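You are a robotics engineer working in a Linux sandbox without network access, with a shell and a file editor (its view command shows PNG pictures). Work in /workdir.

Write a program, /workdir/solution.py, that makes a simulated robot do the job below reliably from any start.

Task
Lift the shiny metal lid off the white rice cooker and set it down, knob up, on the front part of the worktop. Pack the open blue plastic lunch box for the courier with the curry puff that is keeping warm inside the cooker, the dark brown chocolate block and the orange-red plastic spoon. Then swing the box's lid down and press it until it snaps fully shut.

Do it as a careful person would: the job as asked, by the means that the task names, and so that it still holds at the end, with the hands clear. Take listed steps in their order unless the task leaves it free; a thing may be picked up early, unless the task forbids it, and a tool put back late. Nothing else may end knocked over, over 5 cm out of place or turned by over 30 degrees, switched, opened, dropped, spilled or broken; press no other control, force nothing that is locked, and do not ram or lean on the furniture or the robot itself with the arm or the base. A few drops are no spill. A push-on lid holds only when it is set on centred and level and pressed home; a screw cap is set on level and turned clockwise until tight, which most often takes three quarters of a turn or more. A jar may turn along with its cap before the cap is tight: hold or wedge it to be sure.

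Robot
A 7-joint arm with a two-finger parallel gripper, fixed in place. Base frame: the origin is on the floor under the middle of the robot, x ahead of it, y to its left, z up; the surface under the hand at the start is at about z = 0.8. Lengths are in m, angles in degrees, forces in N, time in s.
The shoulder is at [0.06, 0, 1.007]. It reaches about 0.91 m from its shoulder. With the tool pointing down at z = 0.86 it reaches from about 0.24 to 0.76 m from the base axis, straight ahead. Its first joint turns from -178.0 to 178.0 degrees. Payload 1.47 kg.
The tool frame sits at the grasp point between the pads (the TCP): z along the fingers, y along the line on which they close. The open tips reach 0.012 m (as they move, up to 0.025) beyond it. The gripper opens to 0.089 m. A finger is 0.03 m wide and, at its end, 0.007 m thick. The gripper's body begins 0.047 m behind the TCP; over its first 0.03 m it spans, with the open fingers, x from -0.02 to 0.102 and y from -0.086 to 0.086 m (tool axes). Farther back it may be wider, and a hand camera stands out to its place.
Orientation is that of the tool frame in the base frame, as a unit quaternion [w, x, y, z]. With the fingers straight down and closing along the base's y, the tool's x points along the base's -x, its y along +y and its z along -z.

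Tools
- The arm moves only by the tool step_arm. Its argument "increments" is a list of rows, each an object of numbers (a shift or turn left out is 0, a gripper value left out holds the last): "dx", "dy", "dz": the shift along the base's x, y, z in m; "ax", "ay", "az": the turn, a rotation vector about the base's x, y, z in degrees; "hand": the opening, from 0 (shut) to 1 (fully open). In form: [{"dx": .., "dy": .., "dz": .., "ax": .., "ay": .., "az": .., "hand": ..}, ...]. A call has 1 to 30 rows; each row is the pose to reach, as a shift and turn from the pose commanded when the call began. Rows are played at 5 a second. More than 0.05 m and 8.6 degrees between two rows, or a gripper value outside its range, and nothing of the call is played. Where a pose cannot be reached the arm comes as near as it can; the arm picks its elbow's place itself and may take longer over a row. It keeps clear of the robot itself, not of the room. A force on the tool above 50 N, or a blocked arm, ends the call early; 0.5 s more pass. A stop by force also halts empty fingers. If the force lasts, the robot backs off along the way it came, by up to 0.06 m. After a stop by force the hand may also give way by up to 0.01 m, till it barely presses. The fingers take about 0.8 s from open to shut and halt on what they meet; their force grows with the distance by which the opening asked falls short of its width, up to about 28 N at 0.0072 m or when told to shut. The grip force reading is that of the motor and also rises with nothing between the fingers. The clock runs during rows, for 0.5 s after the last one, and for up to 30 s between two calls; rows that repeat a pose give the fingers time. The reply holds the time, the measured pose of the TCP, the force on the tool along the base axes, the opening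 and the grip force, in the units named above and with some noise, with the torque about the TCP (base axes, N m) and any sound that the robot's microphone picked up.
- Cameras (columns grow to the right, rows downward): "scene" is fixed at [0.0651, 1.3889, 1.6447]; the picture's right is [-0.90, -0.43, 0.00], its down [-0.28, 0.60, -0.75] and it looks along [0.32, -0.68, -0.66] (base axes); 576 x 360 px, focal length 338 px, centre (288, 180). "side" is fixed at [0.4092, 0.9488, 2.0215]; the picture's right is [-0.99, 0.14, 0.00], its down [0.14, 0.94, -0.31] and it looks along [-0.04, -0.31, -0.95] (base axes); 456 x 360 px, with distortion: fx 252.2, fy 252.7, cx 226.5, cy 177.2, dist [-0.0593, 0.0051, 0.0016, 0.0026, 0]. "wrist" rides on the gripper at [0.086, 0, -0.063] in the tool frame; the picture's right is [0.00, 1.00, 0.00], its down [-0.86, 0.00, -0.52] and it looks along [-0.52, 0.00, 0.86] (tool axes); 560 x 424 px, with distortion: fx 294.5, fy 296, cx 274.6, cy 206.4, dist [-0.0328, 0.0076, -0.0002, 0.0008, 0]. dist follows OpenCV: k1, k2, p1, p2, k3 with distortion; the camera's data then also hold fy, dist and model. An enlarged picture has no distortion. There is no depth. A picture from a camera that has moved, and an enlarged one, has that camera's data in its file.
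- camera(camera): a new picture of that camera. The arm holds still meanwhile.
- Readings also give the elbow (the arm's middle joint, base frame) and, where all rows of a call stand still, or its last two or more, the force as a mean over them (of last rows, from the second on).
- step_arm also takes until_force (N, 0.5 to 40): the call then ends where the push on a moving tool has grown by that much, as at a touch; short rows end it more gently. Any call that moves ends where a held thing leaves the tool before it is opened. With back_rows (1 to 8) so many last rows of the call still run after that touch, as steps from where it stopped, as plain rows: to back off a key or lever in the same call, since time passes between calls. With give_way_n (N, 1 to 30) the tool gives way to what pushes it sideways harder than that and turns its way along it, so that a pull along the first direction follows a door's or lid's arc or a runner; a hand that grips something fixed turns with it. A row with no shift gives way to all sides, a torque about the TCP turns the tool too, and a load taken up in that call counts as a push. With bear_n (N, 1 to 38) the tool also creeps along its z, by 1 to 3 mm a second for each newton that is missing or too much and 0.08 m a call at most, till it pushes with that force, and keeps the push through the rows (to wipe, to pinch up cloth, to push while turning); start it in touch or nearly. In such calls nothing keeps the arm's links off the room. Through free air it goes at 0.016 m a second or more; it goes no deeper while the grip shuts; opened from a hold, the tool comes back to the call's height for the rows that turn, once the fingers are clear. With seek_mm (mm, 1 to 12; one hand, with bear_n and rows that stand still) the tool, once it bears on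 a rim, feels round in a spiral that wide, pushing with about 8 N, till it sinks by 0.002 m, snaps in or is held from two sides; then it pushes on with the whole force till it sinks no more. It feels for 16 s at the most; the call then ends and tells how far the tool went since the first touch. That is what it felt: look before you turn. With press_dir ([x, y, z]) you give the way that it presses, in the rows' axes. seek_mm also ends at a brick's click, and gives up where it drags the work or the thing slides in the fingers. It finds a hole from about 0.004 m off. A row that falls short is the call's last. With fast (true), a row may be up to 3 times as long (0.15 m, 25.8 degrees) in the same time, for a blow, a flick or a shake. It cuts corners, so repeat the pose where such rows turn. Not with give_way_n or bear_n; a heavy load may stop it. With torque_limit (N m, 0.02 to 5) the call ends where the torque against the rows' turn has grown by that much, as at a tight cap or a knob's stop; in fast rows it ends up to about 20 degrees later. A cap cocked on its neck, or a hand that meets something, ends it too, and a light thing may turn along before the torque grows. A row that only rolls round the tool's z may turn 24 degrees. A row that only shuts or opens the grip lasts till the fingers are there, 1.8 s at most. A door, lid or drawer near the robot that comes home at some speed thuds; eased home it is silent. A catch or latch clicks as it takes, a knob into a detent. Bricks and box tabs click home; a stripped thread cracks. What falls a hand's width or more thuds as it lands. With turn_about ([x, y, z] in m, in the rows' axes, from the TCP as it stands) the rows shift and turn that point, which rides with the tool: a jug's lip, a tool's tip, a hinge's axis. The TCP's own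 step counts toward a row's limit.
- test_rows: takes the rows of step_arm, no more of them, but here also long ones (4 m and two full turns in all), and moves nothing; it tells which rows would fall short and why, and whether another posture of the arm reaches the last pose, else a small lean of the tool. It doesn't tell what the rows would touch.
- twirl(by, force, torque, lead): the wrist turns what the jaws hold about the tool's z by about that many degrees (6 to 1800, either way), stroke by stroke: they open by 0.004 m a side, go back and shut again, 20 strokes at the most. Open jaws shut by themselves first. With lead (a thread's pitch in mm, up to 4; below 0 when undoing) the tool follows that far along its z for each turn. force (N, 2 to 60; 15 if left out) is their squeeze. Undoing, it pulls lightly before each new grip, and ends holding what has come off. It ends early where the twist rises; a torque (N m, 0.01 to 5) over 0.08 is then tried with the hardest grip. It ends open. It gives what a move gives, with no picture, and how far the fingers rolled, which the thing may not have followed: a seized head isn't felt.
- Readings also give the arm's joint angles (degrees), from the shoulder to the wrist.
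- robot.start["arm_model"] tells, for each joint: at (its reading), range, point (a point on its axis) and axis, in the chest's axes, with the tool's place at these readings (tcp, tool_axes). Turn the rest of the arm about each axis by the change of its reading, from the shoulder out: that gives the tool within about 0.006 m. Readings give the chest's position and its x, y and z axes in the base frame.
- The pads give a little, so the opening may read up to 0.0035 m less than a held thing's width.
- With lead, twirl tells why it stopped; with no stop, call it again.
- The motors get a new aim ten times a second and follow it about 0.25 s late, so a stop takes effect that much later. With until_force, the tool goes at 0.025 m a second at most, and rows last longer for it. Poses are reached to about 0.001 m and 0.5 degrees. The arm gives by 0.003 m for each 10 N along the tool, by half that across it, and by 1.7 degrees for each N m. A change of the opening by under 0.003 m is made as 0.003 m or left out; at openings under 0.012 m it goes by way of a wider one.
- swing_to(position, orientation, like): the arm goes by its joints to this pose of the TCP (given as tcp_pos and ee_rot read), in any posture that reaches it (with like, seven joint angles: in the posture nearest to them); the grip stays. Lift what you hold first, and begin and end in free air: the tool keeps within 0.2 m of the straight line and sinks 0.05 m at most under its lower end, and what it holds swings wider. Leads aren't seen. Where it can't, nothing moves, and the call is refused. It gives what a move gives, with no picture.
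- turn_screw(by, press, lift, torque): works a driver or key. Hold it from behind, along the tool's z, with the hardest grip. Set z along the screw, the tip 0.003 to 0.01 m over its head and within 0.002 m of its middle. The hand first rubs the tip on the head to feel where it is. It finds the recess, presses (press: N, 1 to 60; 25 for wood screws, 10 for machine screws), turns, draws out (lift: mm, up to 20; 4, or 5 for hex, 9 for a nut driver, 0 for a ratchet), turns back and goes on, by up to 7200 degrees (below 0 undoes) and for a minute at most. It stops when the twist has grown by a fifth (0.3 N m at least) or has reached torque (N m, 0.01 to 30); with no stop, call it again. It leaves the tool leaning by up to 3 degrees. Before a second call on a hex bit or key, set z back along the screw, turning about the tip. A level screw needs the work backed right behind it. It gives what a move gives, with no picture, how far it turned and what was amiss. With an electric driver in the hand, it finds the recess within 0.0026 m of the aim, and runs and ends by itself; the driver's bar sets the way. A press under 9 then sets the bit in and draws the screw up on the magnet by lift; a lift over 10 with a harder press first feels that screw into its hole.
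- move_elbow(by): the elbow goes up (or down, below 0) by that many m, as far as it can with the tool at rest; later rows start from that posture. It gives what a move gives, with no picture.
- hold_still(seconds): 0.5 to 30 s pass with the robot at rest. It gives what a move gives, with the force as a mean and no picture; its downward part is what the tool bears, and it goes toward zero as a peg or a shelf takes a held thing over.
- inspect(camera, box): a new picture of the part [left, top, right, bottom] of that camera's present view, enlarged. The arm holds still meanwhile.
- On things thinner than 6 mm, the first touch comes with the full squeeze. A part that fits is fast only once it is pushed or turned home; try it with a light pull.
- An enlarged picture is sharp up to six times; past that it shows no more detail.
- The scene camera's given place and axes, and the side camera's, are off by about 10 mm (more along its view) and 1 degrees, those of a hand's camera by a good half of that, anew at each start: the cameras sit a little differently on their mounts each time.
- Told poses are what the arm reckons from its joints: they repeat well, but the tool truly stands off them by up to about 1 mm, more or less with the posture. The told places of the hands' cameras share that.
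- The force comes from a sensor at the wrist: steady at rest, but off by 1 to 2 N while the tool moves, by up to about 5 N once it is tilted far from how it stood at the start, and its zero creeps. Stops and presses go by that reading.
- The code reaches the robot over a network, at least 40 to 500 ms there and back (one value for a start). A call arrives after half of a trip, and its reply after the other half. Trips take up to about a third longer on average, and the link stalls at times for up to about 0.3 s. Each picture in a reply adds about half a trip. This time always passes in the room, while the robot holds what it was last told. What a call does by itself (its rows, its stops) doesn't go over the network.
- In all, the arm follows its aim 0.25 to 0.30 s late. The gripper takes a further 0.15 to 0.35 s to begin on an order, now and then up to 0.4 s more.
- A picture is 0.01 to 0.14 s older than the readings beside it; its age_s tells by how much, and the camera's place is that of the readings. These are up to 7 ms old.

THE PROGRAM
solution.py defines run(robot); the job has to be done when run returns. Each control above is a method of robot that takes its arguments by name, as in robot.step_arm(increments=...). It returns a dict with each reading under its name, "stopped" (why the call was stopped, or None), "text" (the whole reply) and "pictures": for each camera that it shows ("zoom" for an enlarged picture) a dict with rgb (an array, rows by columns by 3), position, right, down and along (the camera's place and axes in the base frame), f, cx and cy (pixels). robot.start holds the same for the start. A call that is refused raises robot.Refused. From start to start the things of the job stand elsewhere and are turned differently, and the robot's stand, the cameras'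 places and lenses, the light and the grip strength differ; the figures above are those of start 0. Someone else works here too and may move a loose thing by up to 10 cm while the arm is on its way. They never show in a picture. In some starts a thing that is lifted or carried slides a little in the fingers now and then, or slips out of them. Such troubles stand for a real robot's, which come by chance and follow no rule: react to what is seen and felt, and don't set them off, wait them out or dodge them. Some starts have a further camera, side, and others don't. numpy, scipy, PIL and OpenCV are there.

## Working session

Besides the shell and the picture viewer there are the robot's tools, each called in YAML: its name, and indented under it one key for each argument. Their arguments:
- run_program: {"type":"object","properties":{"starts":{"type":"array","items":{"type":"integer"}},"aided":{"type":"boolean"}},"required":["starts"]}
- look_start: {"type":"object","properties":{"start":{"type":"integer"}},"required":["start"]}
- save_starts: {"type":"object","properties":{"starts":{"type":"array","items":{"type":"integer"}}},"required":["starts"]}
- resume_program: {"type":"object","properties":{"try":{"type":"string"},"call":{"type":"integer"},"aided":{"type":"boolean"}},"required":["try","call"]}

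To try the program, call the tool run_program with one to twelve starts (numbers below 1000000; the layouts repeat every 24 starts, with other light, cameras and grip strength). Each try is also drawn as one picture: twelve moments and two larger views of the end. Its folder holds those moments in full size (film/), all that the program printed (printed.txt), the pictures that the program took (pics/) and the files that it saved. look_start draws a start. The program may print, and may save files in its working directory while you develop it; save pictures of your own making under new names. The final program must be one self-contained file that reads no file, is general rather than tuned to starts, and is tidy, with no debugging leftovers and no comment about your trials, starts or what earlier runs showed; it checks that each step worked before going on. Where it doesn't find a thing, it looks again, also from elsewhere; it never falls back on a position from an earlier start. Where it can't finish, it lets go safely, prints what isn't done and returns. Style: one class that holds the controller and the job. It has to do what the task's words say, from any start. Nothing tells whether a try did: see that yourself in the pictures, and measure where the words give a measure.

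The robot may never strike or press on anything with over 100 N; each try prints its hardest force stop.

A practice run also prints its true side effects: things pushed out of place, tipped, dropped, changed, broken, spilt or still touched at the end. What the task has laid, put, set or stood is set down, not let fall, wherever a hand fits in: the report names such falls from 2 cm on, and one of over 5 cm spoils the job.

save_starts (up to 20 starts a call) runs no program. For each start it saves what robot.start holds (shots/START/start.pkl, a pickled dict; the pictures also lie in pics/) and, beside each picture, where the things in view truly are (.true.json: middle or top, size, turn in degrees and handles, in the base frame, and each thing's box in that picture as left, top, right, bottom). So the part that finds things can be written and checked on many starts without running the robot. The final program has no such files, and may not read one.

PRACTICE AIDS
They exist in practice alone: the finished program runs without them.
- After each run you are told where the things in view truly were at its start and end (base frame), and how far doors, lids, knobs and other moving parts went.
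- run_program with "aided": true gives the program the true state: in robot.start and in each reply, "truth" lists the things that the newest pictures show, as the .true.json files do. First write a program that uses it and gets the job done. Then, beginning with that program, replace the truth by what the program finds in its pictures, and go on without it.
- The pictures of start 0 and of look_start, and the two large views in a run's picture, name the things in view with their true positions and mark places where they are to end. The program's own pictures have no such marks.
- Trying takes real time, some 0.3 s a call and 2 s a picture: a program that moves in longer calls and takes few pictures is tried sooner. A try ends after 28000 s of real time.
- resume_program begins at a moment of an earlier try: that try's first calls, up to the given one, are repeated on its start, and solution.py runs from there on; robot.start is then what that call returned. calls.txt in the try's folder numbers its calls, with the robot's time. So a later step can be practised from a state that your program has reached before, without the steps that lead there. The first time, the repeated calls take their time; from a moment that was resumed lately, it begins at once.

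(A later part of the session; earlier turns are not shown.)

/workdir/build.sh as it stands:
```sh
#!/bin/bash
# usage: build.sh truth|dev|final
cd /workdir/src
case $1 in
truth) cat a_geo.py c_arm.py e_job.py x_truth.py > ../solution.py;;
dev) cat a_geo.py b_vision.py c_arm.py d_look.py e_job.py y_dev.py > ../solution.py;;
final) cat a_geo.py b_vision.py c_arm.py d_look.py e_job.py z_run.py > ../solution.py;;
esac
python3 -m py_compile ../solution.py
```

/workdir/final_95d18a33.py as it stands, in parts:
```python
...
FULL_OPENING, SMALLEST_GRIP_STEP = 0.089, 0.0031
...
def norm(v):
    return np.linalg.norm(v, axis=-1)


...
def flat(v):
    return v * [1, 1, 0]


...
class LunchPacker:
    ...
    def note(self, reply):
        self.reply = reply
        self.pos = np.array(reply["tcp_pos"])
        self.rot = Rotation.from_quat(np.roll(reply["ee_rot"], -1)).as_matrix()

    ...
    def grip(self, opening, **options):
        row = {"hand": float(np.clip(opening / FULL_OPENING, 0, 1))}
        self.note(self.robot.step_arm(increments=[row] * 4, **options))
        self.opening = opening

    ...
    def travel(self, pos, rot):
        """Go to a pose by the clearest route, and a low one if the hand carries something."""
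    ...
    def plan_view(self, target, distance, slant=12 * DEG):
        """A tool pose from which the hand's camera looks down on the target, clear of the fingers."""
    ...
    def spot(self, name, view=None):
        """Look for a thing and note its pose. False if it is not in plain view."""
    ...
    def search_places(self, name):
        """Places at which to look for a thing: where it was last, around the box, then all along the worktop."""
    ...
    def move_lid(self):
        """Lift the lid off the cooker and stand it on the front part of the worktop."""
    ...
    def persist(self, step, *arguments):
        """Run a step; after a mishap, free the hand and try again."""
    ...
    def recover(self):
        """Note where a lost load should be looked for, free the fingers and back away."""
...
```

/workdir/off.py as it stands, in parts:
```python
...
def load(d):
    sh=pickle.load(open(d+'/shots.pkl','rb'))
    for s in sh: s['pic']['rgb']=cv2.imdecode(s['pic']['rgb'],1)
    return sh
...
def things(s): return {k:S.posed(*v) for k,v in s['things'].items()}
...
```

View /workdir/v/l181.png

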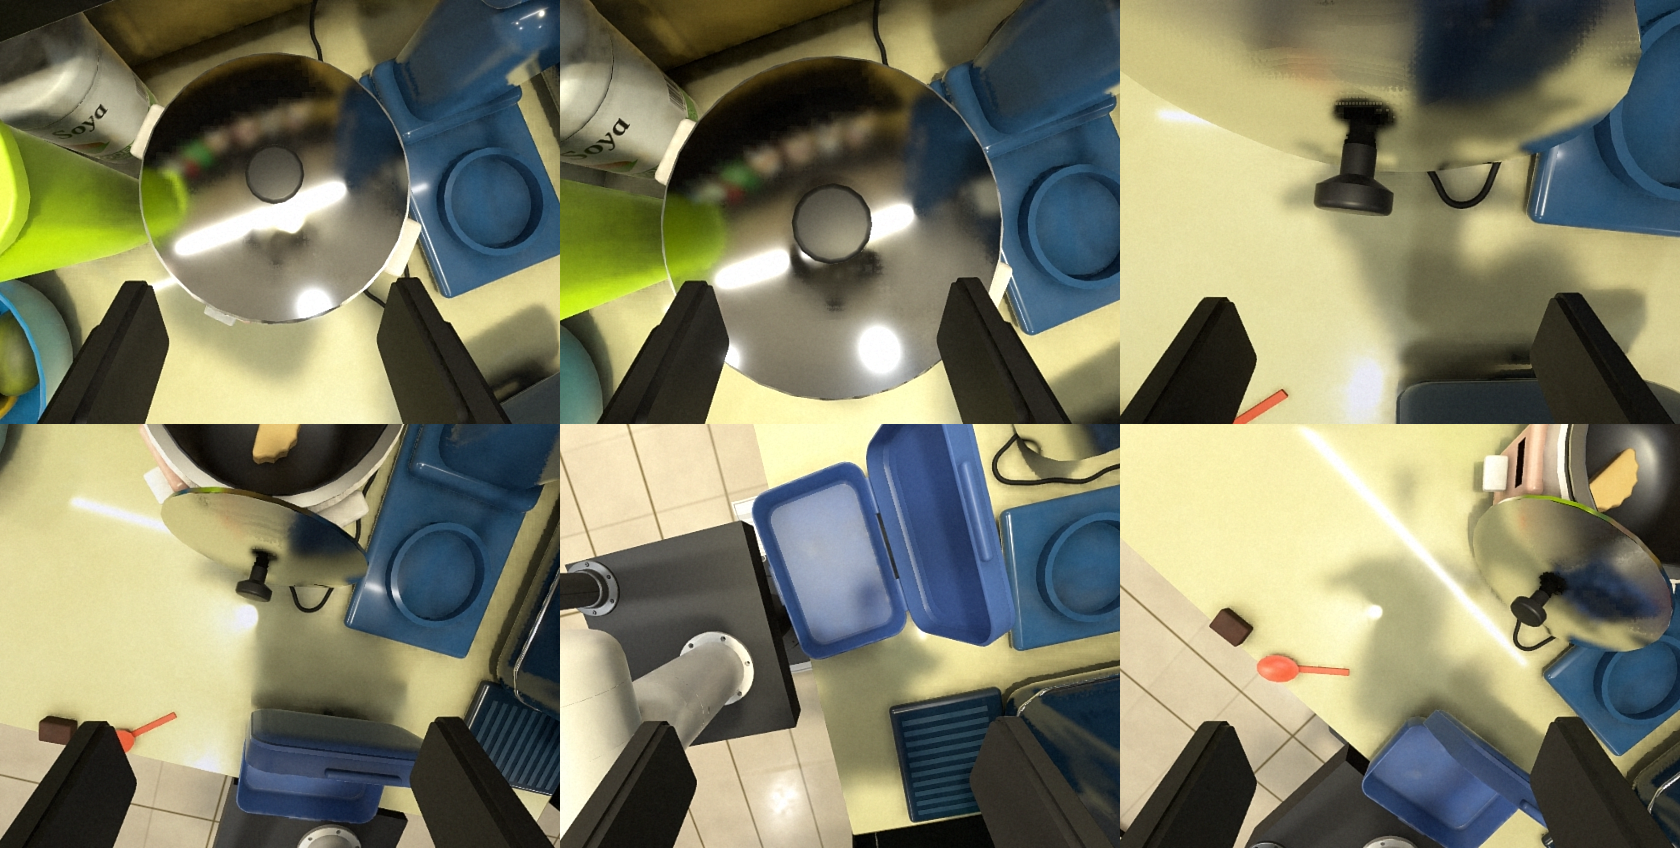

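```bash
cd /workdir && python3 - <<'E'
import cv2,glob,numpy as np
fs=sorted(glob.glob('runs/047_start187/pics/*_wrist.png'))
cv2.imwrite('v/l187.png',cv2.resize(np.hstack([cv2.imread(f) for f in fs[-5:-1]]),None,fx=.5,fy=.5,interpolation=cv2.INTER_AREA))
E
cat > dropper_lid.py <<'E'


class Letting:
    """Practice only: opens the hand once as the lid passes a given distance from the cooker."""
    def __init__(self, robot):
        self.inner, self.owner, self.done = robot, None, False
        rng = np.random.default_rng(int(robot.start['pictures']['wrist']['rgb'].sum()) % 100000)
        self.d = rng.uniform(0.09, 0.21)
    def __getattr__(self, k):
        return getattr(self.inner, k)
    def step_arm(self, increments, **kw):
        o = self.owner
        if o and o.load and o.load.name == 'lid' and not self.done and 'dx' in increments[0]:
            for k, r in enumerate(increments):
                at = o.pos + [r['dx'], r['dy'], r['dz']] + o.rot @ o.load.foot
                if norm(flat(at - o.things['cooker'].at)) > self.d:
                    self.done = True
                    rows = increments[:k] + [dict(x, hand=0.7) for x in increments[k:k + 2]]
                    o.note(self.inner.step_arm(increments=rows + rows[-1:] * 2))
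                    o.opening = 0.7 * FULL_OPENING
                    print(f'released on purpose at d {self.d:.3f}')
                    raise RuntimeError('released')
        return self.inner.step_arm(increments=increments, **kw)

class Dropper(Dev):
    def run(self):
        try:
            self.persist(self.survey)
            try:
                self.move_lid()
            except RuntimeError as e:
                self.recover()
            self.grip(FULL_OPENING)
            place = self.search_places('lid')[0]
            for d in (0.26, 0.42):
                self.travel(*self.plan_view(place, d).pose)
                print(self.spot('lid'), end=' ')
        finally:
            pickle.dump(self.shots, open('shots.pkl', 'wb'))

def run(robot):
    r = Letting(robot); r.owner = Dropper(r); r.owner.run()
E
./build.sh dev && cat dropper_lid.py >> solution.py && python3 -m py_compile solution.py
```

```text
(no output)
```

View /workdir/v/l187.png

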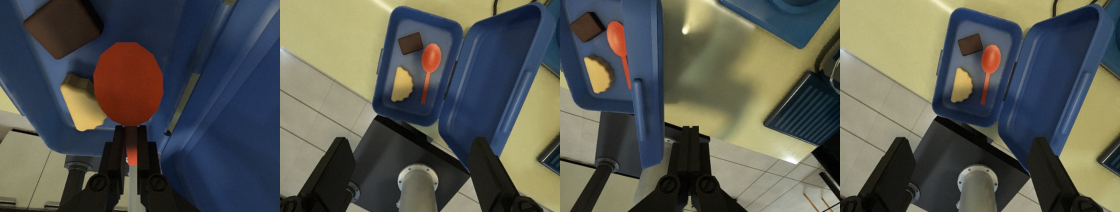

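run_program:
  starts: [167,168,169,170,171,172,173,174,175,176,177,178]

```text
start 167: the program ran to its end; ended at 65 s after 33 calls; force stops 0; side effects: rice lid was dropped, not set down; rice cooker lid was let fall 9 cm into its place; picture: runs/048_start167/film.png
truly, at the start (base frame, m): rice cooker lid middle [0.74, 0.295, 0.982], turned -135.0 degrees; worktop top [0.45, 0.63, 0.8], turned 180.0 degrees; lunch box top [0.419, 0.146, 0.804], turned -172.0 degrees; chocolate block middle [0.448, 0.548, 0.81], turned -72.0 degrees; soup spoon middle [0.404, 0.671, 0.803], turned 41.0 degrees; lunch box lid middle [0.434, 0.035, 0.91], turned to 105.0 degrees (shut 0.0, open 105.0)
truly, at the end (base frame, m): rice cooker lid middle [0.591, 0.332, 0.903], turned -103.0 degrees; worktop top [0.45, 0.63, 0.8], turned 180.0 degrees; curry puff middle [0.74, 0.286, 0.853], turned 180.0 degrees; lunch box top [0.419, 0.146, 0.804], turned -172.0 degrees; chocolate block middle [0.448, 0.548, 0.81], turned -72.0 degrees; soup spoon middle [0.404, 0.671, 0.803], turned 41.0 degrees; lunch box lid middle [0.434, 0.035, 0.91], turned to 105.0 degrees (shut 0.0, open 105.0); mixer whisk middle [0.597, 0.05, 1.078], turned to -0.0 degrees (shut 0.0, open 360.0); cook lever middle [0.648, 0.387, 0.871], turned to -0.0 degrees (shut 0.0, open 16.0); canister lid middle [0.785, 0.49, 1.045], turned 180.0 degrees; rice cooker pot middle [0.74, 0.295, 0.899], turned -135.0 degrees; coriander seed jar middle [0.88, 0.305, 1.122], turned -113.0 degrees; rice cooker middle [0.737, 0.298, 0.875], turned -135.0 degrees; cumin jar middle [0.88, 0.36, 1.11], turned -118.0 degrees; garlic powder jar middle [0.88, 0.253, 1.097], turned -117.0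 degrees; mixer head middle [0.779, 0.05, 1.142], turned to 52.0 degrees (shut 0.0, open 52.0)
truly, parts that move: lunch box lid turns from 0 (shut) to 105 (open) degrees: 105 at the start, 105 to 105 on the way, 105 at the end; mixer whisk turns from 0 (shut) to 360 (open) degrees: -0 at the start, -0 to -0 on the way, -0 at the end; water temperature dial turns from 0 (shut) to 240 (open) degrees: 0 at the start, 0 to 0 on the way, 0 at the end; dispenser tap turns from 0 (shut) to 60 (open) degrees: 0 at the start, 0 to 0 on the way, 0 at the end; mixer head turns from 0 (shut) to 52 (open) degrees: 52 at the start, 52 to 52 on the way, 52 at the end; cook lever turns from 0 (shut) to 16 (open) degrees: -0 at the start, -0 to -0 on the way, -0 at the end
released on purpose at d 0.091
False False

start 168: the program ran to its end; ended at 74 s after 39 calls; force stops 0; side effects: rice lid was dropped, not set down; rice cooker lid was let fall 11 cm into its place; picture: runs/048_start168/film.png
truly, at the start (base frame, m): rice cooker lid middle [0.69, 0.295, 0.982], turned -135.0 degrees; worktop top [0.4, 0.63, 0.8], turned 180.0 degrees; lunch box top [0.315, 0.314, 0.804], turned -126.0 degrees; chocolate block middle [0.273, 0.489, 0.81], turned -83.0 degrees; soup spoon middle [0.311, 0.701, 0.803], turned -48.0 degrees; lunch box lid middle [0.405, 0.248, 0.91], turned to 105.0 degrees (shut 0.0, open 105.0); lunch box middle [0.315, 0.314, 0.821], turned -126.0 degrees
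truly, at the end (base frame, m): rice cooker lid middle [0.571, 0.41, 0.899], turned -130.0 degrees; worktop top [0.4, 0.63, 0.8], turned 180.0 degrees; curry puff middle [0.69, 0.286, 0.853], turned 180.0 degrees; lunch box top [0.315, 0.314, 0.804], turned -126.0 degrees; chocolate block middle [0.273, 0.489, 0.81], turned -83.0 degrees; soup spoon middle [0.311, 0.701, 0.803], turned -48.0 degrees; lunch box lid middle [0.405, 0.248, 0.91], turned to 105.0 degrees (shut 0.0, open 105.0); canister lid middle [0.735, 0.49, 1.045], turned 180.0 degrees; cook lever middle [0.598, 0.387, 0.871], turned to -0.0 degrees (shut 0.0, open 16.0); rice cooker pot middle [0.69, 0.295, 0.899], turned -135.0 degrees; oregano jar middle [0.83, 0.415, 1.105], turned -113.0 degrees; cumin jar middle [0.83, 0.36, 1.11], turned -118.0 degrees; green canister middle [0.735, 0.49, 0.92], turned 180.0 degrees; cinnamon jar middle [0.83, 0.47, 1.115], turned -122.0 degrees; rice cooker middle [0.687, 0.298, 0.875], turned -135.0 degrees; coriander seed jar middle [0.83, 0.305, 1.122], turned -113.0 degrees
truly, parts that move: lunch box lid turns from 0 (shut) to 105 (open) degrees: 105 at the start, 105 to 105 on the way, 105 at the end; mixer whisk turns from 0 (shut) to 360 (open) degrees: -0 at the start, -0 to -0 on the way, -0 at the end; water temperature dial turns from 0 (shut) to 240 (open) degrees: 0 at the start, 0 to 0 on the way, 0 at the end; dispenser tap turns from 0 (shut) to 60 (open) degrees: 0 at the start, 0 to 0 on the way, 0 at the end; mixer head turns from 0 (shut) to 52 (open) degrees: 52 at the start, 52 to 52 on the way, 52 at the end; cook lever turns from 0 (shut) to 16 (open) degrees: -0 at the start, -0 to -0 on the way, -0 at the end
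released on purpose at d 0.182
False False

start 169: the program ran to its end; ended at 69 s after 35 calls; force stops 0; side effects: rice lid was dropped, not set down; rice cooker lid was let fall 15 cm into its place; picture: runs/048_start169/film.png
truly, at the start (base frame, m): rice cooker lid middle [0.668, 0.378, 0.982], turned -90.0 degrees; worktop top [0.226, 0.41, 0.8], turned -135.0 degrees; lunch box top [0.491, 0.027, 0.804], turned -172.0 degrees; chocolate block middle [0.264, 0.286, 0.81], turned -31.0 degrees; soup spoon middle [0.182, 0.409, 0.803], turned 118.0 degrees; lunch box lid middle [0.506, -0.084, 0.91], turned to 105.0 degrees (shut 0.0, open 105.0); lunch box middle [0.491, 0.027, 0.821], turned -172.0 degrees
truly, at the end (base frame, m): rice cooker lid middle [0.5, 0.225, 0.828], turned 15.0 degrees; worktop top [0.226, 0.41, 0.8], turned -135.0 degrees; lunch box top [0.491, 0.027, 0.804], turned -172.0 degrees; chocolate block middle [0.264, 0.286, 0.81], turned -31.0 degrees; soup spoon middle [0.182, 0.409, 0.803], turned 118.0 degrees; lunch box lid middle [0.506, -0.084, 0.91], turned to 105.0 degrees (shut 0.0, open 105.0); cook lever middle [0.538, 0.38, 0.871], turned to -0.0 degrees (shut 0.0, open 16.0); mixer whisk middle [0.74, 0.104, 1.078], turned to -0.0 degrees (shut 0.0, open 360.0); canister lid middle [0.562, 0.548, 1.045], turned -135.0 degrees; rice cooker pot middle [0.668, 0.379, 0.899], turned -90.0 degrees; lunch box middle [0.491, 0.027, 0.821], turned -172.0 degrees; rice cooker middle [0.664, 0.379, 0.875], turned -90.0 degrees; green canister middle [0.562, 0.548, 0.92], turned -135.0 degrees; cumin jar middle [0.721, 0.523, 1.11], turned -73.0 degrees; coriander seed jar middle [0.76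, 0.485, 1.122], turned -68.0 degrees; oregano jar middle [0.682, 0.562, 1.105], turned -67.0 degrees
truly, parts that move: lunch box lid turns from 0 (shut) to 105 (open) degrees: 105 at the start, 105 to 105 on the way, 105 at the end; mixer whisk turns from 0 (shut) to 360 (open) degrees: -0 at the start, -0 to -0 on the way, -0 at the end; cook lever turns from 0 (shut) to 16 (open) degrees: -0 at the start, -0 to -0 on the way, -0 at the end; mixer head turns from 0 (shut) to 52 (open) degrees: 52 at the start, 52 to 52 on the way, 52 at the end
released on purpose at d 0.187
True True

start 170: the program ran to its end; ended at 90 s after 39 calls; force stops 0; side effects: rice lid was dropped, not set down; rice cooker lid was let fall 22 cm into its place; picture: runs/048_start170/film.png
truly, at the start (base frame, m): rice cooker lid middle [0.69, 0.295, 0.982], turned -135.0 degrees; worktop top [0.4, 0.63, 0.8], turned 180.0 degrees; lunch box top [0.328, 0.328, 0.804], turned -96.0 degrees; chocolate block middle [0.496, 0.509, 0.81], turned 113.0 degrees; soup spoon middle [0.314, 0.553, 0.803], turned 43.0 degrees; lunch box lid middle [0.439, 0.315, 0.91], turned to 105.0 degrees (shut 0.0, open 105.0); lunch box middle [0.328, 0.328, 0.821], turned -96.0 degrees
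truly, at the end (base frame, m): rice cooker lid middle [0.358, 0.086, 0.832], turned 162.0 degrees; worktop top [0.4, 0.63, 0.8], turned 180.0 degrees; curry puff middle [0.69, 0.286, 0.853], turned 180.0 degrees; lunch box top [0.328, 0.328, 0.804], turned -97.0 degrees; chocolate block middle [0.496, 0.509, 0.81], turned 113.0 degrees; soup spoon middle [0.314, 0.553, 0.803], turned 43.0 degrees; lunch box lid middle [0.439, 0.316, 0.91], turned to 105.0 degrees (shut 0.0, open 105.0); mixer whisk middle [0.547, 0.05, 1.078], turned to -0.0 degrees (shut 0.0, open 360.0); mixer head middle [0.729, 0.05, 1.142], turned to 52.0 degrees (shut 0.0, open 52.0); cook lever middle [0.598, 0.387, 0.871], turned to -0.0 degrees (shut 0.0, open 16.0); lunch box middle [0.328, 0.328, 0.822], turned -97.0 degrees; rice cooker pot middle [0.69, 0.295, 0.899], turned -135.0 degrees; rice cooker middle [0.687, 0.298, 0.875], turned -135.0 degrees; garlic powder jar middle [0.83, 0.253, 1.097], turned -117.0 degrees; almond drop bottle middle [0.835, 0.197, 1.16], turned -125.0 degrees; baking soda jar middle [0.835, 0.197, 1.085], turned -125.0 degrees
truly, parts that move: lunch box lid turns from 0 (shut) to 105 (open) degrees: 105 at the start, 105 to 105 on the way, 105 at the end; mixer whisk turns from 0 (shut) to 360 (open) degrees: -0 at the start, -0 to -0 on the way, -0 at the end; water temperature dial turns from 0 (shut) to 240 (open) degrees: 0 at the start, 0 to 0 on the way, 0 at the end; dispenser tap turns from 0 (shut) to 60 (open) degrees: 0 at the start, 0 to 0 on the way, 0 at the end; mixer head turns from 0 (shut) to 52 (open) degrees: 52 at the start, 52 to 52 on the way, 52 at the end; cook lever turns from 0 (shut) to 16 (open) degrees: -0 at the start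, -0 to -0 on the way, -0 at the end
released on purpose at d 0.185
False False

start 171: the program ran to its end; ended at 82 s after 36 calls; force stops 0; side effects: rice lid was dropped, not set down; picture: runs/048_start171/film.png
truly, at the start (base frame, m): rice cooker lid middle [0.661, -0.315, 0.982], turned 180.0 degrees; worktop top [0.693, 0.127, 0.8], turned 135.0 degrees; lunch box top [0.305, -0.206, 0.804], turned -74.0 degrees; chocolate block middle [0.655, 0.228, 0.81], turned -141.0 degrees; soup spoon middle [0.453, -0.083, 0.803], turned 172.0 degrees; lunch box lid middle [0.412, -0.175, 0.91], turned to 105.0 degrees (shut 0.0, open 105.0); mixer whisk middle [0.387, -0.387, 1.078], turned to -0.0 degrees (shut 0.0, open 360.0); mixer head middle [0.516, -0.516, 1.142], turned to 52.0 degrees (shut 0.0, open 52.0); lunch box middle [0.305, -0.206, 0.821], turned -74.0 degrees; rice cooker pot middle [0.661, -0.315, 0.899], turned 180.0 degrees; stand mixer middle [0.46, -0.46, 0.924], turned -135.0 degrees; cook lever middle [0.661, -0.185, 0.871], turned to -0.0 degrees (shut 0.0, open 16.0); rice cooker middle [0.661, -0.31, 0.875], turned 180.0 degrees; baking soda jar middle [0.694, -0.486, 1.085], turned -170.0 degrees; rice cooker cord middle [0.576, -0.394, 0.812]; almond drop bottle middle [0.694, -0.486, 1.16], turned -170.0 degrees
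truly, at the end (base frame, m): rice cooker lid middle [0.538, -0.005, 0.832], turned -137.0 degrees; worktop top [0.693, 0.127, 0.8], turned 135.0 degrees; curry puff middle [0.655, -0.321, 0.853], turned 135.0 degrees; lunch box top [0.305, -0.206, 0.804], turned -74.0 degrees; chocolate block middle [0.655, 0.228, 0.81], turned -141.0 degrees; soup spoon middle [0.453, -0.083, 0.803], turned 172.0 degrees; lunch box lid middle [0.412, -0.175, 0.91], turned to 105.0 degrees (shut 0.0, open 105.0); canister lid middle [0.831, -0.209, 1.045], turned 135.0 degrees; cook lever middle [0.661, -0.185, 0.871], turned to -0.0 degrees (shut 0.0, open 16.0); mixer whisk middle [0.387, -0.387, 1.078], turned to -0.0 degrees (shut 0.0, open 360.0); rice cooker pot middle [0.661, -0.315, 0.899], turned 180.0 degrees; cumin jar middle [0.806, -0.368, 1.11], turned -163.0 degrees; coriander seed jar middle [0.767, -0.407, 1.122], turned -158.0 degrees; oregano jar middle [0.845, -0.329, 1.105], turned -157.0 degrees; rice cooker middle [0.661, -0.31, 0.875], turned 180.0 degrees; garlic powder jar middle [0.73, -0.443, 1.097], turned -162.0 degrees
truly, parts that move: lunch box lid turns from 0 (shut) to 105 (open) degrees: 105 at the start, 105 to 105 on the way, 105 at the end; mixer whisk turns from 0 (shut) to 360 (open) degrees: -0 at the start, -0 to -0 on the way, -0 at the end; mixer head turns from 0 (shut) to 52 (open) degrees: 52 at the start, 52 to 52 on the way, 52 at the end; cook lever turns from 0 (shut) to 16 (open) degrees: -0 at the start, -0 to -0 on the way, -0 at the end
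released on purpose at d 0.101
False False

start 172: the program ran to its end; ended at 77 s after 37 calls; force stops 0; side effects: none; picture: runs/048_start172/film.png
truly, at the start (base frame, m): rice cooker lid middle [0.69, 0.245, 0.982], turned -135.0 degrees; worktop top [0.4, 0.58, 0.8], turned 180.0 degrees; lunch box top [0.369, 0.251, 0.804], turned 158.0 degrees; chocolate block middle [0.56, 0.466, 0.81], turned -108.0 degrees; soup spoon middle [0.282, 0.578, 0.803], turned 61.0 degrees; lunch box lid middle [0.328, 0.147, 0.91], turned to 105.0 degrees (shut 0.0, open 105.0)
truly, at the end (base frame, m): rice cooker lid middle [0.641, 0.253, 0.988], turned -133.0 degrees; worktop top [0.4, 0.58, 0.8], turned 180.0 degrees; lunch box top [0.369, 0.251, 0.804], turned 158.0 degrees; chocolate block middle [0.56, 0.466, 0.81], turned -108.0 degrees; soup spoon middle [0.282, 0.578, 0.803], turned 61.0 degrees; lunch box lid middle [0.328, 0.147, 0.91], turned to 105.0 degrees (shut 0.0, open 105.0); mixer whisk middle [0.547, 0.0, 1.078], turned to -0.0 degrees (shut 0.0, open 360.0); mixer head middle [0.729, 0.0, 1.142], turned to 52.0 degrees (shut 0.0, open 52.0); almond drop bottle middle [0.835, 0.147, 1.16], turned -125.0 degrees; coriander seed jar middle [0.83, 0.255, 1.122], turned -113.0 degrees; garlic powder jar middle [0.83, 0.203, 1.097], turned -117.0 degrees; cumin jar middle [0.83, 0.31, 1.11], turned -118.0 degrees; baking soda jar middle [0.835, 0.147, 1.085], turned -125.0 degrees; oregano jar middle [0.83, 0.365, 1.105], turned -112.0 degrees; star anise jar middle [0.89, 0.29, 1.14], turned -144.0 degrees; canister lid middle [0.735, 0.44, 1.045], turned 180.0 degrees
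truly, parts that move: lunch box lid turns from 0 (shut) to 105 (open) degrees: 105 at the start, 105 to 105 on the way, 105 at the end; mixer whisk turns from 0 (shut) to 360 (open) degrees: -0 at the start, -0 to -0 on the way, -0 at the end; dispenser tap turns from 0 (shut) to 60 (open) degrees: 0 at the start, 0 to 0 on the way, 0 at the end; water temperature dial turns from 0 (shut) to 240 (open) degrees: 0 at the start, 0 to 0 on the way, 0 at the end; mixer head turns from 0 (shut) to 52 (open) degrees: 52 at the start, 52 to 52 on the way, 52 at the end; cook lever turns from 0 (shut) to 16 (open) degrees: -0 at the start, -0 to -0 on the way, -0 at the end
True True

start 173: the program ran to its end; ended at 75 s after 38 calls; force stops 0; side effects: rice lid was dropped, not set down; rice cooker lid was let fall 14 cm into its place; picture: runs/048_start173/film.png
truly, at the start (base frame, m): rice cooker lid middle [0.74, 0.245, 0.982], turned -135.0 degrees; worktop top [0.45, 0.58, 0.8], turned 180.0 degrees; lunch box top [0.367, 0.22, 0.804], turned -134.0 degrees; chocolate block middle [0.359, 0.402, 0.81], turned 62.0 degrees; soup spoon middle [0.361, 0.548, 0.803], turned -179.0 degrees; lunch box lid middle [0.447, 0.142, 0.91], turned to 105.0 degrees (shut 0.0, open 105.0)
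truly, at the end (base frame, m): rice cooker lid middle [0.558, 0.259, 0.832], turned -61.0 degrees; worktop top [0.45, 0.58, 0.8], turned 180.0 degrees; curry puff middle [0.74, 0.236, 0.853], turned 180.0 degrees; lunch box top [0.34, 0.214, 0.804], turned -140.0 degrees; chocolate block middle [0.359, 0.402, 0.81], turned 62.0 degrees; soup spoon middle [0.361, 0.548, 0.803], turned -179.0 degrees; lunch box lid middle [0.412, 0.128, 0.91], turned to 105.0 degrees (shut 0.0, open 105.0); mixer whisk middle [0.597, 0.0, 1.078], turned to -0.0 degrees (shut 0.0, open 360.0); mixer head middle [0.779, 0.0, 1.142], turned to 52.0 degrees (shut 0.0, open 52.0); cook lever middle [0.648, 0.337, 0.871], turned to -0.0 degrees (shut 0.0, open 16.0); rice cooker pot middle [0.74, 0.245, 0.899], turned -135.0 degrees; rice cooker middle [0.737, 0.248, 0.875], turned -135.0 degrees; garlic powder jar middle [0.88, 0.203, 1.097], turned -117.0 degrees; coriander seed jar middle [0.88, 0.255, 1.122], turned -113.0 degrees; almond drop bottle middle [0.885, 0.147, 1.16], turned -125.0 degrees; canister lid middle [0.785, 0.44, 1.045], turned 180.0 degrees
truly, parts that move: lunch box lid turns from 0 (shut) to 105 (open) degrees: 105 at the start, 105 to 105 on the way, 105 at the end; mixer whisk turns from 0 (shut) to 360 (open) degrees: -0 at the start, -0 to -0 on the way, -0 at the end; water temperature dial turns from 0 (shut) to 240 (open) degrees: 0 at the start, 0 to 0 on the way, 0 at the end; dispenser tap turns from 0 (shut) to 60 (open) degrees: 0 at the start, 0 to 0 on the way, 0 at the end; mixer head turns from 0 (shut) to 52 (open) degrees: 52 at the start, 52 to 52 on the way, 52 at the end; cook lever turns from 0 (shut) to 16 (open) degrees: -0 at the start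, -0 to -0 on the way, -0 at the end
released on purpose at d 0.100
False False

start 174: the program ran to its end; ended at 81 s after 38 calls; force stops 0; side effects: rice lid was dropped, not set down; rice cooker lid was let fall 8 cm into its place; picture: runs/048_start174/film.png
truly, at the start (base frame, m): rice cooker lid middle [0.69, -0.155, 0.982], turned -135.0 degrees; worktop top [0.4, 0.18, 0.8], turned 180.0 degrees; lunch box top [0.368, -0.279, 0.804], turned -71.0 degrees; chocolate block middle [0.368, 0.083, 0.81], turned -78.0 degrees; soup spoon middle [0.342, 0.207, 0.803], turned 159.0 degrees; lunch box lid middle [0.474, -0.243, 0.91], turned to 105.0 degrees (shut 0.0, open 105.0); canister lid middle [0.735, 0.04, 1.045], turned 180.0 degrees; cook lever middle [0.598, -0.063, 0.871], turned to -0.0 degrees (shut 0.0, open 16.0); mango middle [0.62, 0.226, 0.888], turned -160.0 degrees
truly, at the end (base frame, m): rice cooker lid middle [0.491, -0.121, 0.832], turned -57.0 degrees; worktop top [0.4, 0.18, 0.8], turned 180.0 degrees; curry puff middle [0.69, -0.164, 0.853], turned -180.0 degrees; chocolate block middle [0.368, 0.083, 0.81], turned -78.0 degrees; soup spoon middle [0.342, 0.207, 0.803], turned 159.0 degrees; lunch box lid middle [0.366, -0.281, 0.87], turned to 2.6 degrees (shut 0.0, open 105.0); cook lever middle [0.598, -0.063, 0.871], turned to -0.0 degrees (shut 0.0, open 16.0); mixer whisk middle [0.547, -0.4, 1.078], turned to -0.0 degrees (shut 0.0, open 360.0); canister lid middle [0.735, 0.04, 1.045], turned 180.0 degrees; rice cooker pot middle [0.69, -0.155, 0.899], turned -135.0 degrees; rice cooker middle [0.687, -0.152, 0.875], turned -135.0 degrees; cumin jar middle [0.83, -0.09, 1.11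], turned -118.0 degrees; coriander seed jar middle [0.83, -0.145, 1.122], turned -113.0 degrees; oregano jar middle [0.83, -0.035, 1.105], turned -113.0 degrees; garlic powder jar middle [0.83, -0.197, 1.097], turned -117.0 degrees; green canister middle [0.735, 0.04, 0.92], turned 180.0 degrees
truly, parts that move: lunch box lid turns from 0 (shut) to 105 (open) degrees: 105 at the start, 2.6 to 105 on the way, 2.6 at the end; cook lever turns from 0 (shut) to 16 (open) degrees: -0 at the start, -0 to -0 on the way, -0 at the end; mixer whisk turns from 0 (shut) to 360 (open) degrees: -0 at the start, -0 to -0 on the way, -0 at the end
released on purpose at d 0.123
False False

start 175: the program ran to its end; ended at 80 s after 39 calls; force stops 0; side effects: rice lid was dropped, not set down; rice cooker lid was let fall 15 cm into its place; picture: runs/048_start175/film.png
truly, at the start (base frame, m): rice cooker lid middle [0.74, 0.245, 0.982], turned -135.0 degrees; worktop top [0.45, 0.58, 0.8], turned 180.0 degrees; lunch box top [0.388, 0.178, 0.804], turned -84.0 degrees; chocolate block middle [0.467, 0.386, 0.81], turned -13.0 degrees; soup spoon middle [0.369, 0.615, 0.803], turned -76.0 degrees; lunch box lid middle [0.499, 0.189, 0.91], turned to 105.0 degrees (shut 0.0, open 105.0); water temperature dial middle [0.405, -0.24, 1.165], turned to 0.0 degrees (shut 0.0, open 240.0); dispenser tap middle [0.452, -0.24, 1.231], turned to 0.0 degrees (shut 0.0, open 60.0); mixer whisk middle [0.597, 0.0, 1.078], turned to -0.0 degrees (shut 0.0, open 360.0); mixer head middle [0.779, 0.0, 1.142], turned to 52.0 degrees (shut 0.0, open 52.0)
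truly, at the end (base frame, m): rice cooker lid middle [0.536, 0.32, 0.839], turned -67.0 degrees; worktop top [0.45, 0.58, 0.8], turned 180.0 degrees; curry puff middle [0.74, 0.236, 0.853], turned 180.0 degrees; lunch box top [0.38, 0.165, 0.804], turned -81.0 degrees; chocolate block middle [0.467, 0.386, 0.81], turned -13.0 degrees; soup spoon middle [0.369, 0.615, 0.803], turned -76.0 degrees; lunch box lid middle [0.49, 0.183, 0.91], turned to 105.0 degrees (shut 0.0, open 105.0); cook lever middle [0.648, 0.337, 0.871], turned to -0.0 degrees (shut 0.0, open 16.0); canister lid middle [0.785, 0.44, 1.045], turned 180.0 degrees; mixer whisk middle [0.597, 0.0, 1.078], turned to -0.0 degrees (shut 0.0, open 360.0); rice cooker pot middle [0.74, 0.245, 0.899], turned -135.0 degrees; rice cooker middle [0.737, 0.248, 0.875], turned -135.0 degrees; lunch box middle [0.38, 0.165, 0.821], turned -81.0 degrees; cumin jar middle [0.88, 0.31, 1.11], turned -118.0 degrees; oregano jar middle [0.88, 0.365, 1.105], turned -113.0 degrees; green canister middle [0.785, 0.44, 0.92], turned 180.0 degrees
truly, parts that move: lunch box lid turns from 0 (shut) to 105 (open) degrees: 105 at the start, 104.7 to 105 on the way, 105 at the end; water temperature dial turns from 0 (shut) to 240 (open) degrees: 0 at the start, 0 to 0 on the way, 0 at the end; dispenser tap turns from 0 (shut) to 60 (open) degrees: 0 at the start, 0 to 0 on the way, 0 at the end; mixer whisk turns from 0 (shut) to 360 (open) degrees: -0 at the start, -0 to -0 on the way, -0 at the end; mixer head turns from 0 (shut) to 52 (open) degrees: 52 at the start, 52 to 52 on the way, 52 at the end; cook lever turns from 0 (shut) to 16 (open) degrees: -0 at the start, -0 to -0 on the way, -0 at the end
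released on purpose at d 0.181
False True

start 176: the program ran to its end; ended at 77 s after 39 calls; force stops 0; side effects: rice lid was dropped, not set down; rice cooker lid was let fall 16 cm into its place; picture: runs/048_start176/film.png
truly, at the start (base frame, m): rice cooker lid middle [0.69, 0.195, 0.982], turned -135.0 degrees; worktop top [0.4, 0.53, 0.8], turned 180.0 degrees; lunch box top [0.368, 0.102, 0.804], turned 7.0 degrees; chocolate block middle [0.432, 0.362, 0.81], turned -73.0 degrees; soup spoon middle [0.447, 0.541, 0.803], turned 84.0 degrees; lunch box lid middle [0.355, 0.213, 0.91], turned to 105.0 degrees (shut 0.0, open 105.0)
truly, at the end (base frame, m): rice cooker lid middle [0.425, 0.311, 0.828], turned 111.0 degrees; worktop top [0.4, 0.53, 0.8], turned 180.0 degrees; curry puff middle [0.69, 0.186, 0.853], turned 180.0 degrees; lunch box top [0.365, 0.095, 0.804], turned 4.0 degrees; chocolate block middle [0.287, 0.395, 0.81], turned -147.0 degrees; soup spoon middle [0.447, 0.541, 0.803], turned 84.0 degrees; lunch box lid middle [0.358, 0.206, 0.91], turned to 105.0 degrees (shut 0.0, open 105.0); cook lever middle [0.598, 0.287, 0.871], turned to -0.0 degrees (shut 0.0, open 16.0); mixer whisk middle [0.547, -0.05, 1.078], turned to -0.0 degrees (shut 0.0, open 360.0); canister lid middle [0.735, 0.39, 1.045], turned 180.0 degrees; lunch box middle [0.365, 0.095, 0.821], turned 4.0 degrees; rice cooker pot middle [0.69, 0.195, 0.899], turned -135.0 degrees; rice cooker middle [0.687, 0.198, 0.875], turned -135.0 degrees; green canister middle [0.735, 0.39, 0.92], turned 180.0 degrees; cumin jar middle [0.83, 0.26, 1.11], turned -118.0 degrees; coriander seed jar middle [0.83, 0.205, 1.122], turned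 -113.0 degrees
truly, parts that move: lunch box lid turns from 0 (shut) to 105 (open) degrees: 105 at the start, 105 to 105 on the way, 105 at the end; mixer whisk turns from 0 (shut) to 360 (open) degrees: -0 at the start, -0 to -0 on the way, -0 at the end; mixer head turns from 0 (shut) to 52 (open) degrees: 52 at the start, 52 to 52 on the way, 52 at the end; dispenser tap turns from 0 (shut) to 60 (open) degrees: 0 at the start, 0 to 0 on the way, 0 at the end; water temperature dial turns from 0 (shut) to 240 (open) degrees: 0 at the start, 0 to 0 on the way, 0 at the end; cook lever turns from 0 (shut) to 16 (open) degrees: -0 at the start, -0 to -0 on the way, -0 at the end
released on purpose at d 0.205
True True

start 177: the program ran to its end; ended at 83 s after 38 calls; force stops 0; side effects: rice lid was dropped, not set down; rice cooker lid was let fall 17 cm into its place; picture: runs/048_start177/film.png
truly, at the start (base frame, m): rice cooker lid middle [0.69, 0.245, 0.982], turned -135.0 degrees; worktop top [0.4, 0.58, 0.8], turned 180.0 degrees; lunch box top [0.306, 0.241, 0.804], turned 87.0 degrees; chocolate block middle [0.538, 0.481, 0.81], turned 0.0 degrees; soup spoon middle [0.397, 0.575, 0.803], turned -43.0 degrees; lunch box lid middle [0.194, 0.246, 0.91], turned to 105.0 degrees (shut 0.0, open 105.0); lunch box middle [0.306, 0.241, 0.821], turned 87.0 degrees
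truly, at the end (base frame, m): rice cooker lid middle [0.429, 0.204, 0.832], turned -39.0 degrees; worktop top [0.4, 0.58, 0.8], turned 180.0 degrees; curry puff middle [0.69, 0.236, 0.853], turned 180.0 degrees; lunch box top [0.303, 0.241, 0.804], turned 86.0 degrees; chocolate block middle [0.538, 0.481, 0.81], turned 0.0 degrees; soup spoon middle [0.397, 0.575, 0.803], turned -43.0 degrees; lunch box lid middle [0.191, 0.248, 0.91], turned to 105.0 degrees (shut 0.0, open 105.0); mixer whisk middle [0.547, 0.0, 1.078], turned to -0.0 degrees (shut 0.0, open 360.0); cook lever middle [0.598, 0.337, 0.871], turned to -0.0 degrees (shut 0.0, open 16.0); mixer head middle [0.729, 0.0, 1.142], turned to 52.0 degrees (shut 0.0, open 52.0); rice cooker pot middle [0.69, 0.245, 0.899], turned -135.0 degrees; rice cooker middle [0.687, 0.248, 0.875], turned -135.0 degrees; garlic powder jar middle [0.83, 0.203, 1.097], turned -117.0 degrees; coriander seed jar middle [0.83, 0.255, 1.122], turned -113.0 degrees; almond drop bottle middle [0.835, 0.147, 1.16], turned -125.0 degrees; canister lid middle [0.735, 0.44, 1.045], turned 180.0 degrees
truly, parts that move: lunch box lid turns from 0 (shut) to 105 (open) degrees: 105 at the start, 105 to 105 on the way, 105 at the end; mixer whisk turns from 0 (shut) to 360 (open) degrees: -0 at the start, -0 to -0 on the way, -0 at the end; cook lever turns from 0 (shut) to 16 (open) degrees: -0 at the start, -0 to -0 on the way, -0 at the end; mixer head turns from 0 (shut) to 52 (open) degrees: 52 at the start, 52 to 52 on the way, 52 at the end
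released on purpose at d 0.103
False False

start 178: the program ran to its end; ended at 79 s after 38 calls; force stops 0; side effects: rice lid was dropped, not set down; rice cooker lid was let fall 11 cm into its place; picture: runs/048_start178/film.png
truly, at the start (base frame, m): rice cooker lid middle [0.74, 0.245, 0.982], turned -135.0 degrees; worktop top [0.45, 0.58, 0.8], turned 180.0 degrees; lunch box top [0.402, 0.173, 0.804], turned -122.0 degrees; chocolate block middle [0.402, 0.392, 0.81], turned 76.0 degrees; soup spoon middle [0.351, 0.621, 0.803], turned 54.0 degrees; lunch box lid middle [0.497, 0.114, 0.91], turned to 105.0 degrees (shut 0.0, open 105.0); lunch box middle [0.402, 0.173, 0.821], turned -122.0 degrees; cook lever middle [0.648, 0.337, 0.871], turned to -0.0 degrees (shut 0.0, open 16.0); mixer whisk middle [0.597, 0.0, 1.078], turned to -0.0 degrees (shut 0.0, open 360.0); canister lid middle [0.785, 0.44, 1.045], turned 180.0 degrees; rice cooker pot middle [0.74, 0.245, 0.899], turned -135.0 degrees; rice cooker middle [0.737, 0.248, 0.875], turned -135.0 degrees
truly, at the end (base frame, m): rice cooker lid middle [0.624, 0.357, 0.9], turned -137.0 degrees; worktop top [0.45, 0.58, 0.8], turned 180.0 degrees; curry puff middle [0.74, 0.236, 0.853], turned 180.0 degrees; lunch box top [0.402, 0.173, 0.804], turned -122.0 degrees; chocolate block middle [0.402, 0.392, 0.81], turned 76.0 degrees; soup spoon middle [0.351, 0.621, 0.803], turned 54.0 degrees; lunch box lid middle [0.497, 0.114, 0.91], turned to 105.0 degrees (shut 0.0, open 105.0); canister lid middle [0.785, 0.44, 1.045], turned 180.0 degrees; cook lever middle [0.648, 0.337, 0.871], turned to -0.0 degrees (shut 0.0, open 16.0); rice cooker pot middle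 [0.74, 0.245, 0.899], turned -135.0 degrees; cumin jar middle [0.88, 0.31, 1.11], turned -118.0 degrees; oregano jar middle [0.88, 0.365, 1.105], turned -113.0 degrees; cinnamon jar middle [0.88, 0.42, 1.115], turned -122.0 degrees; coriander seed jar middle [0.88, 0.255, 1.122], turned -113.0 degrees; green canister middle [0.785, 0.44, 0.92], turned 180.0 degrees; rice cooker middle [0.737, 0.248, 0.875], turned -135.0 degrees
truly, parts that move: lunch box lid turns from 0 (shut) to 105 (open) degrees: 105 at the start, 105 to 105 on the way, 105 at the end; cook lever turns from 0 (shut) to 16 (open) degrees: -0 at the start, -0 to -0 on the way, -0 at the end; mixer whisk turns from 0 (shut) to 360 (open) degrees: -0 at the start, -0 to -0 on the way, -0 at the end; mixer head turns from 0 (shut) to 52 (open) degrees: 52 at the start, 52 to 52 on the way, 52 at the end; water temperature dial turns from 0 (shut) to 240 (open) degrees: 0 at the start, 0 to 0 on the way, 0 at the end
released on purpose at d 0.140
False False
```

```bash
cd /workdir; python3 - <<'E'
import cv2,numpy as np,off
ims=[]
for s in (167,168,178,170,171,173,174,177):
    sh=off.load(f'runs/048_start{s}'); im=sh[-1]['pic']['rgb'][...,::-1].copy()
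    cv2.putText(im,str(s),(5,30),0,1,(0,0,255),2); ims.append(cv2.resize(im,None,fx=.7,fy=.7,interpolation=cv2.INTER_AREA))
cv2.imwrite('v/l048.png',np.vstack([np.hstack(ims[:4]),np.hstack(ims[4:])]))
E
```

```text
(no output)
```

View /workdir/v/l048.png

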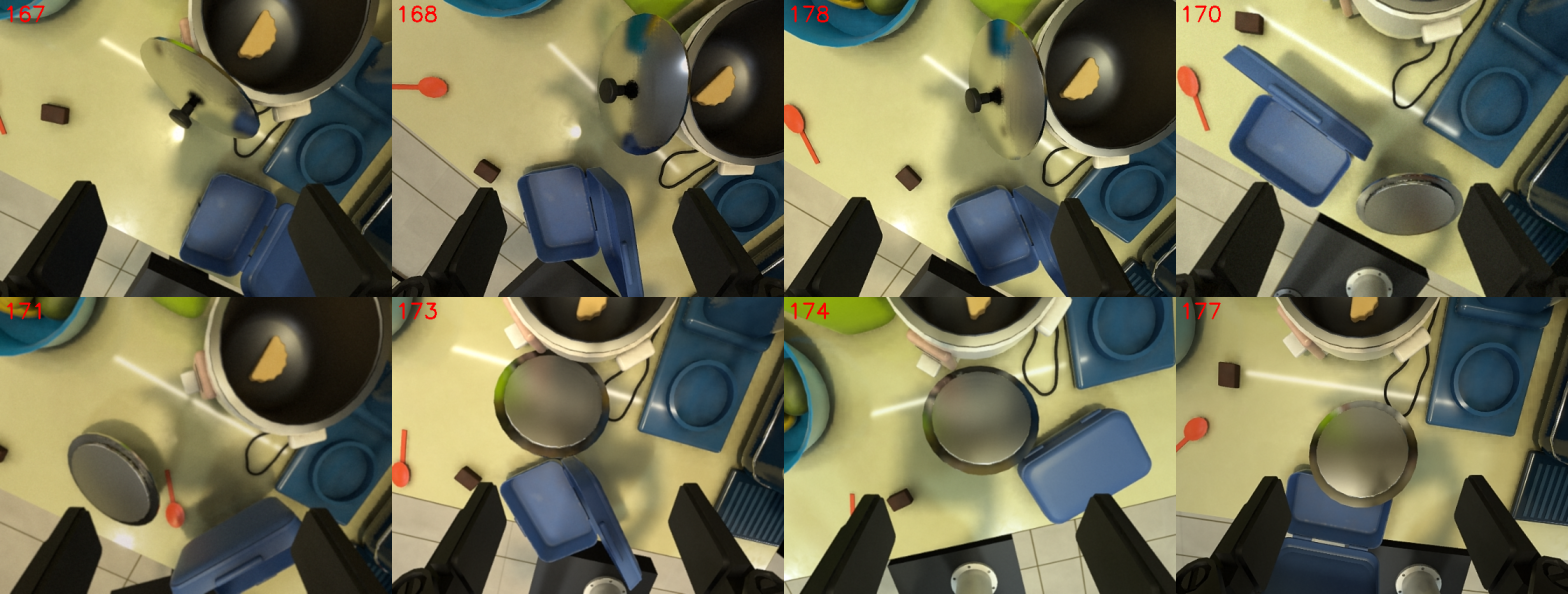

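```bash
cd /workdir && ./build.sh final && md5sum solution.py
```

```text
95d18a33fc90a95e0b54b8d590ca9b5a  solution.py
```

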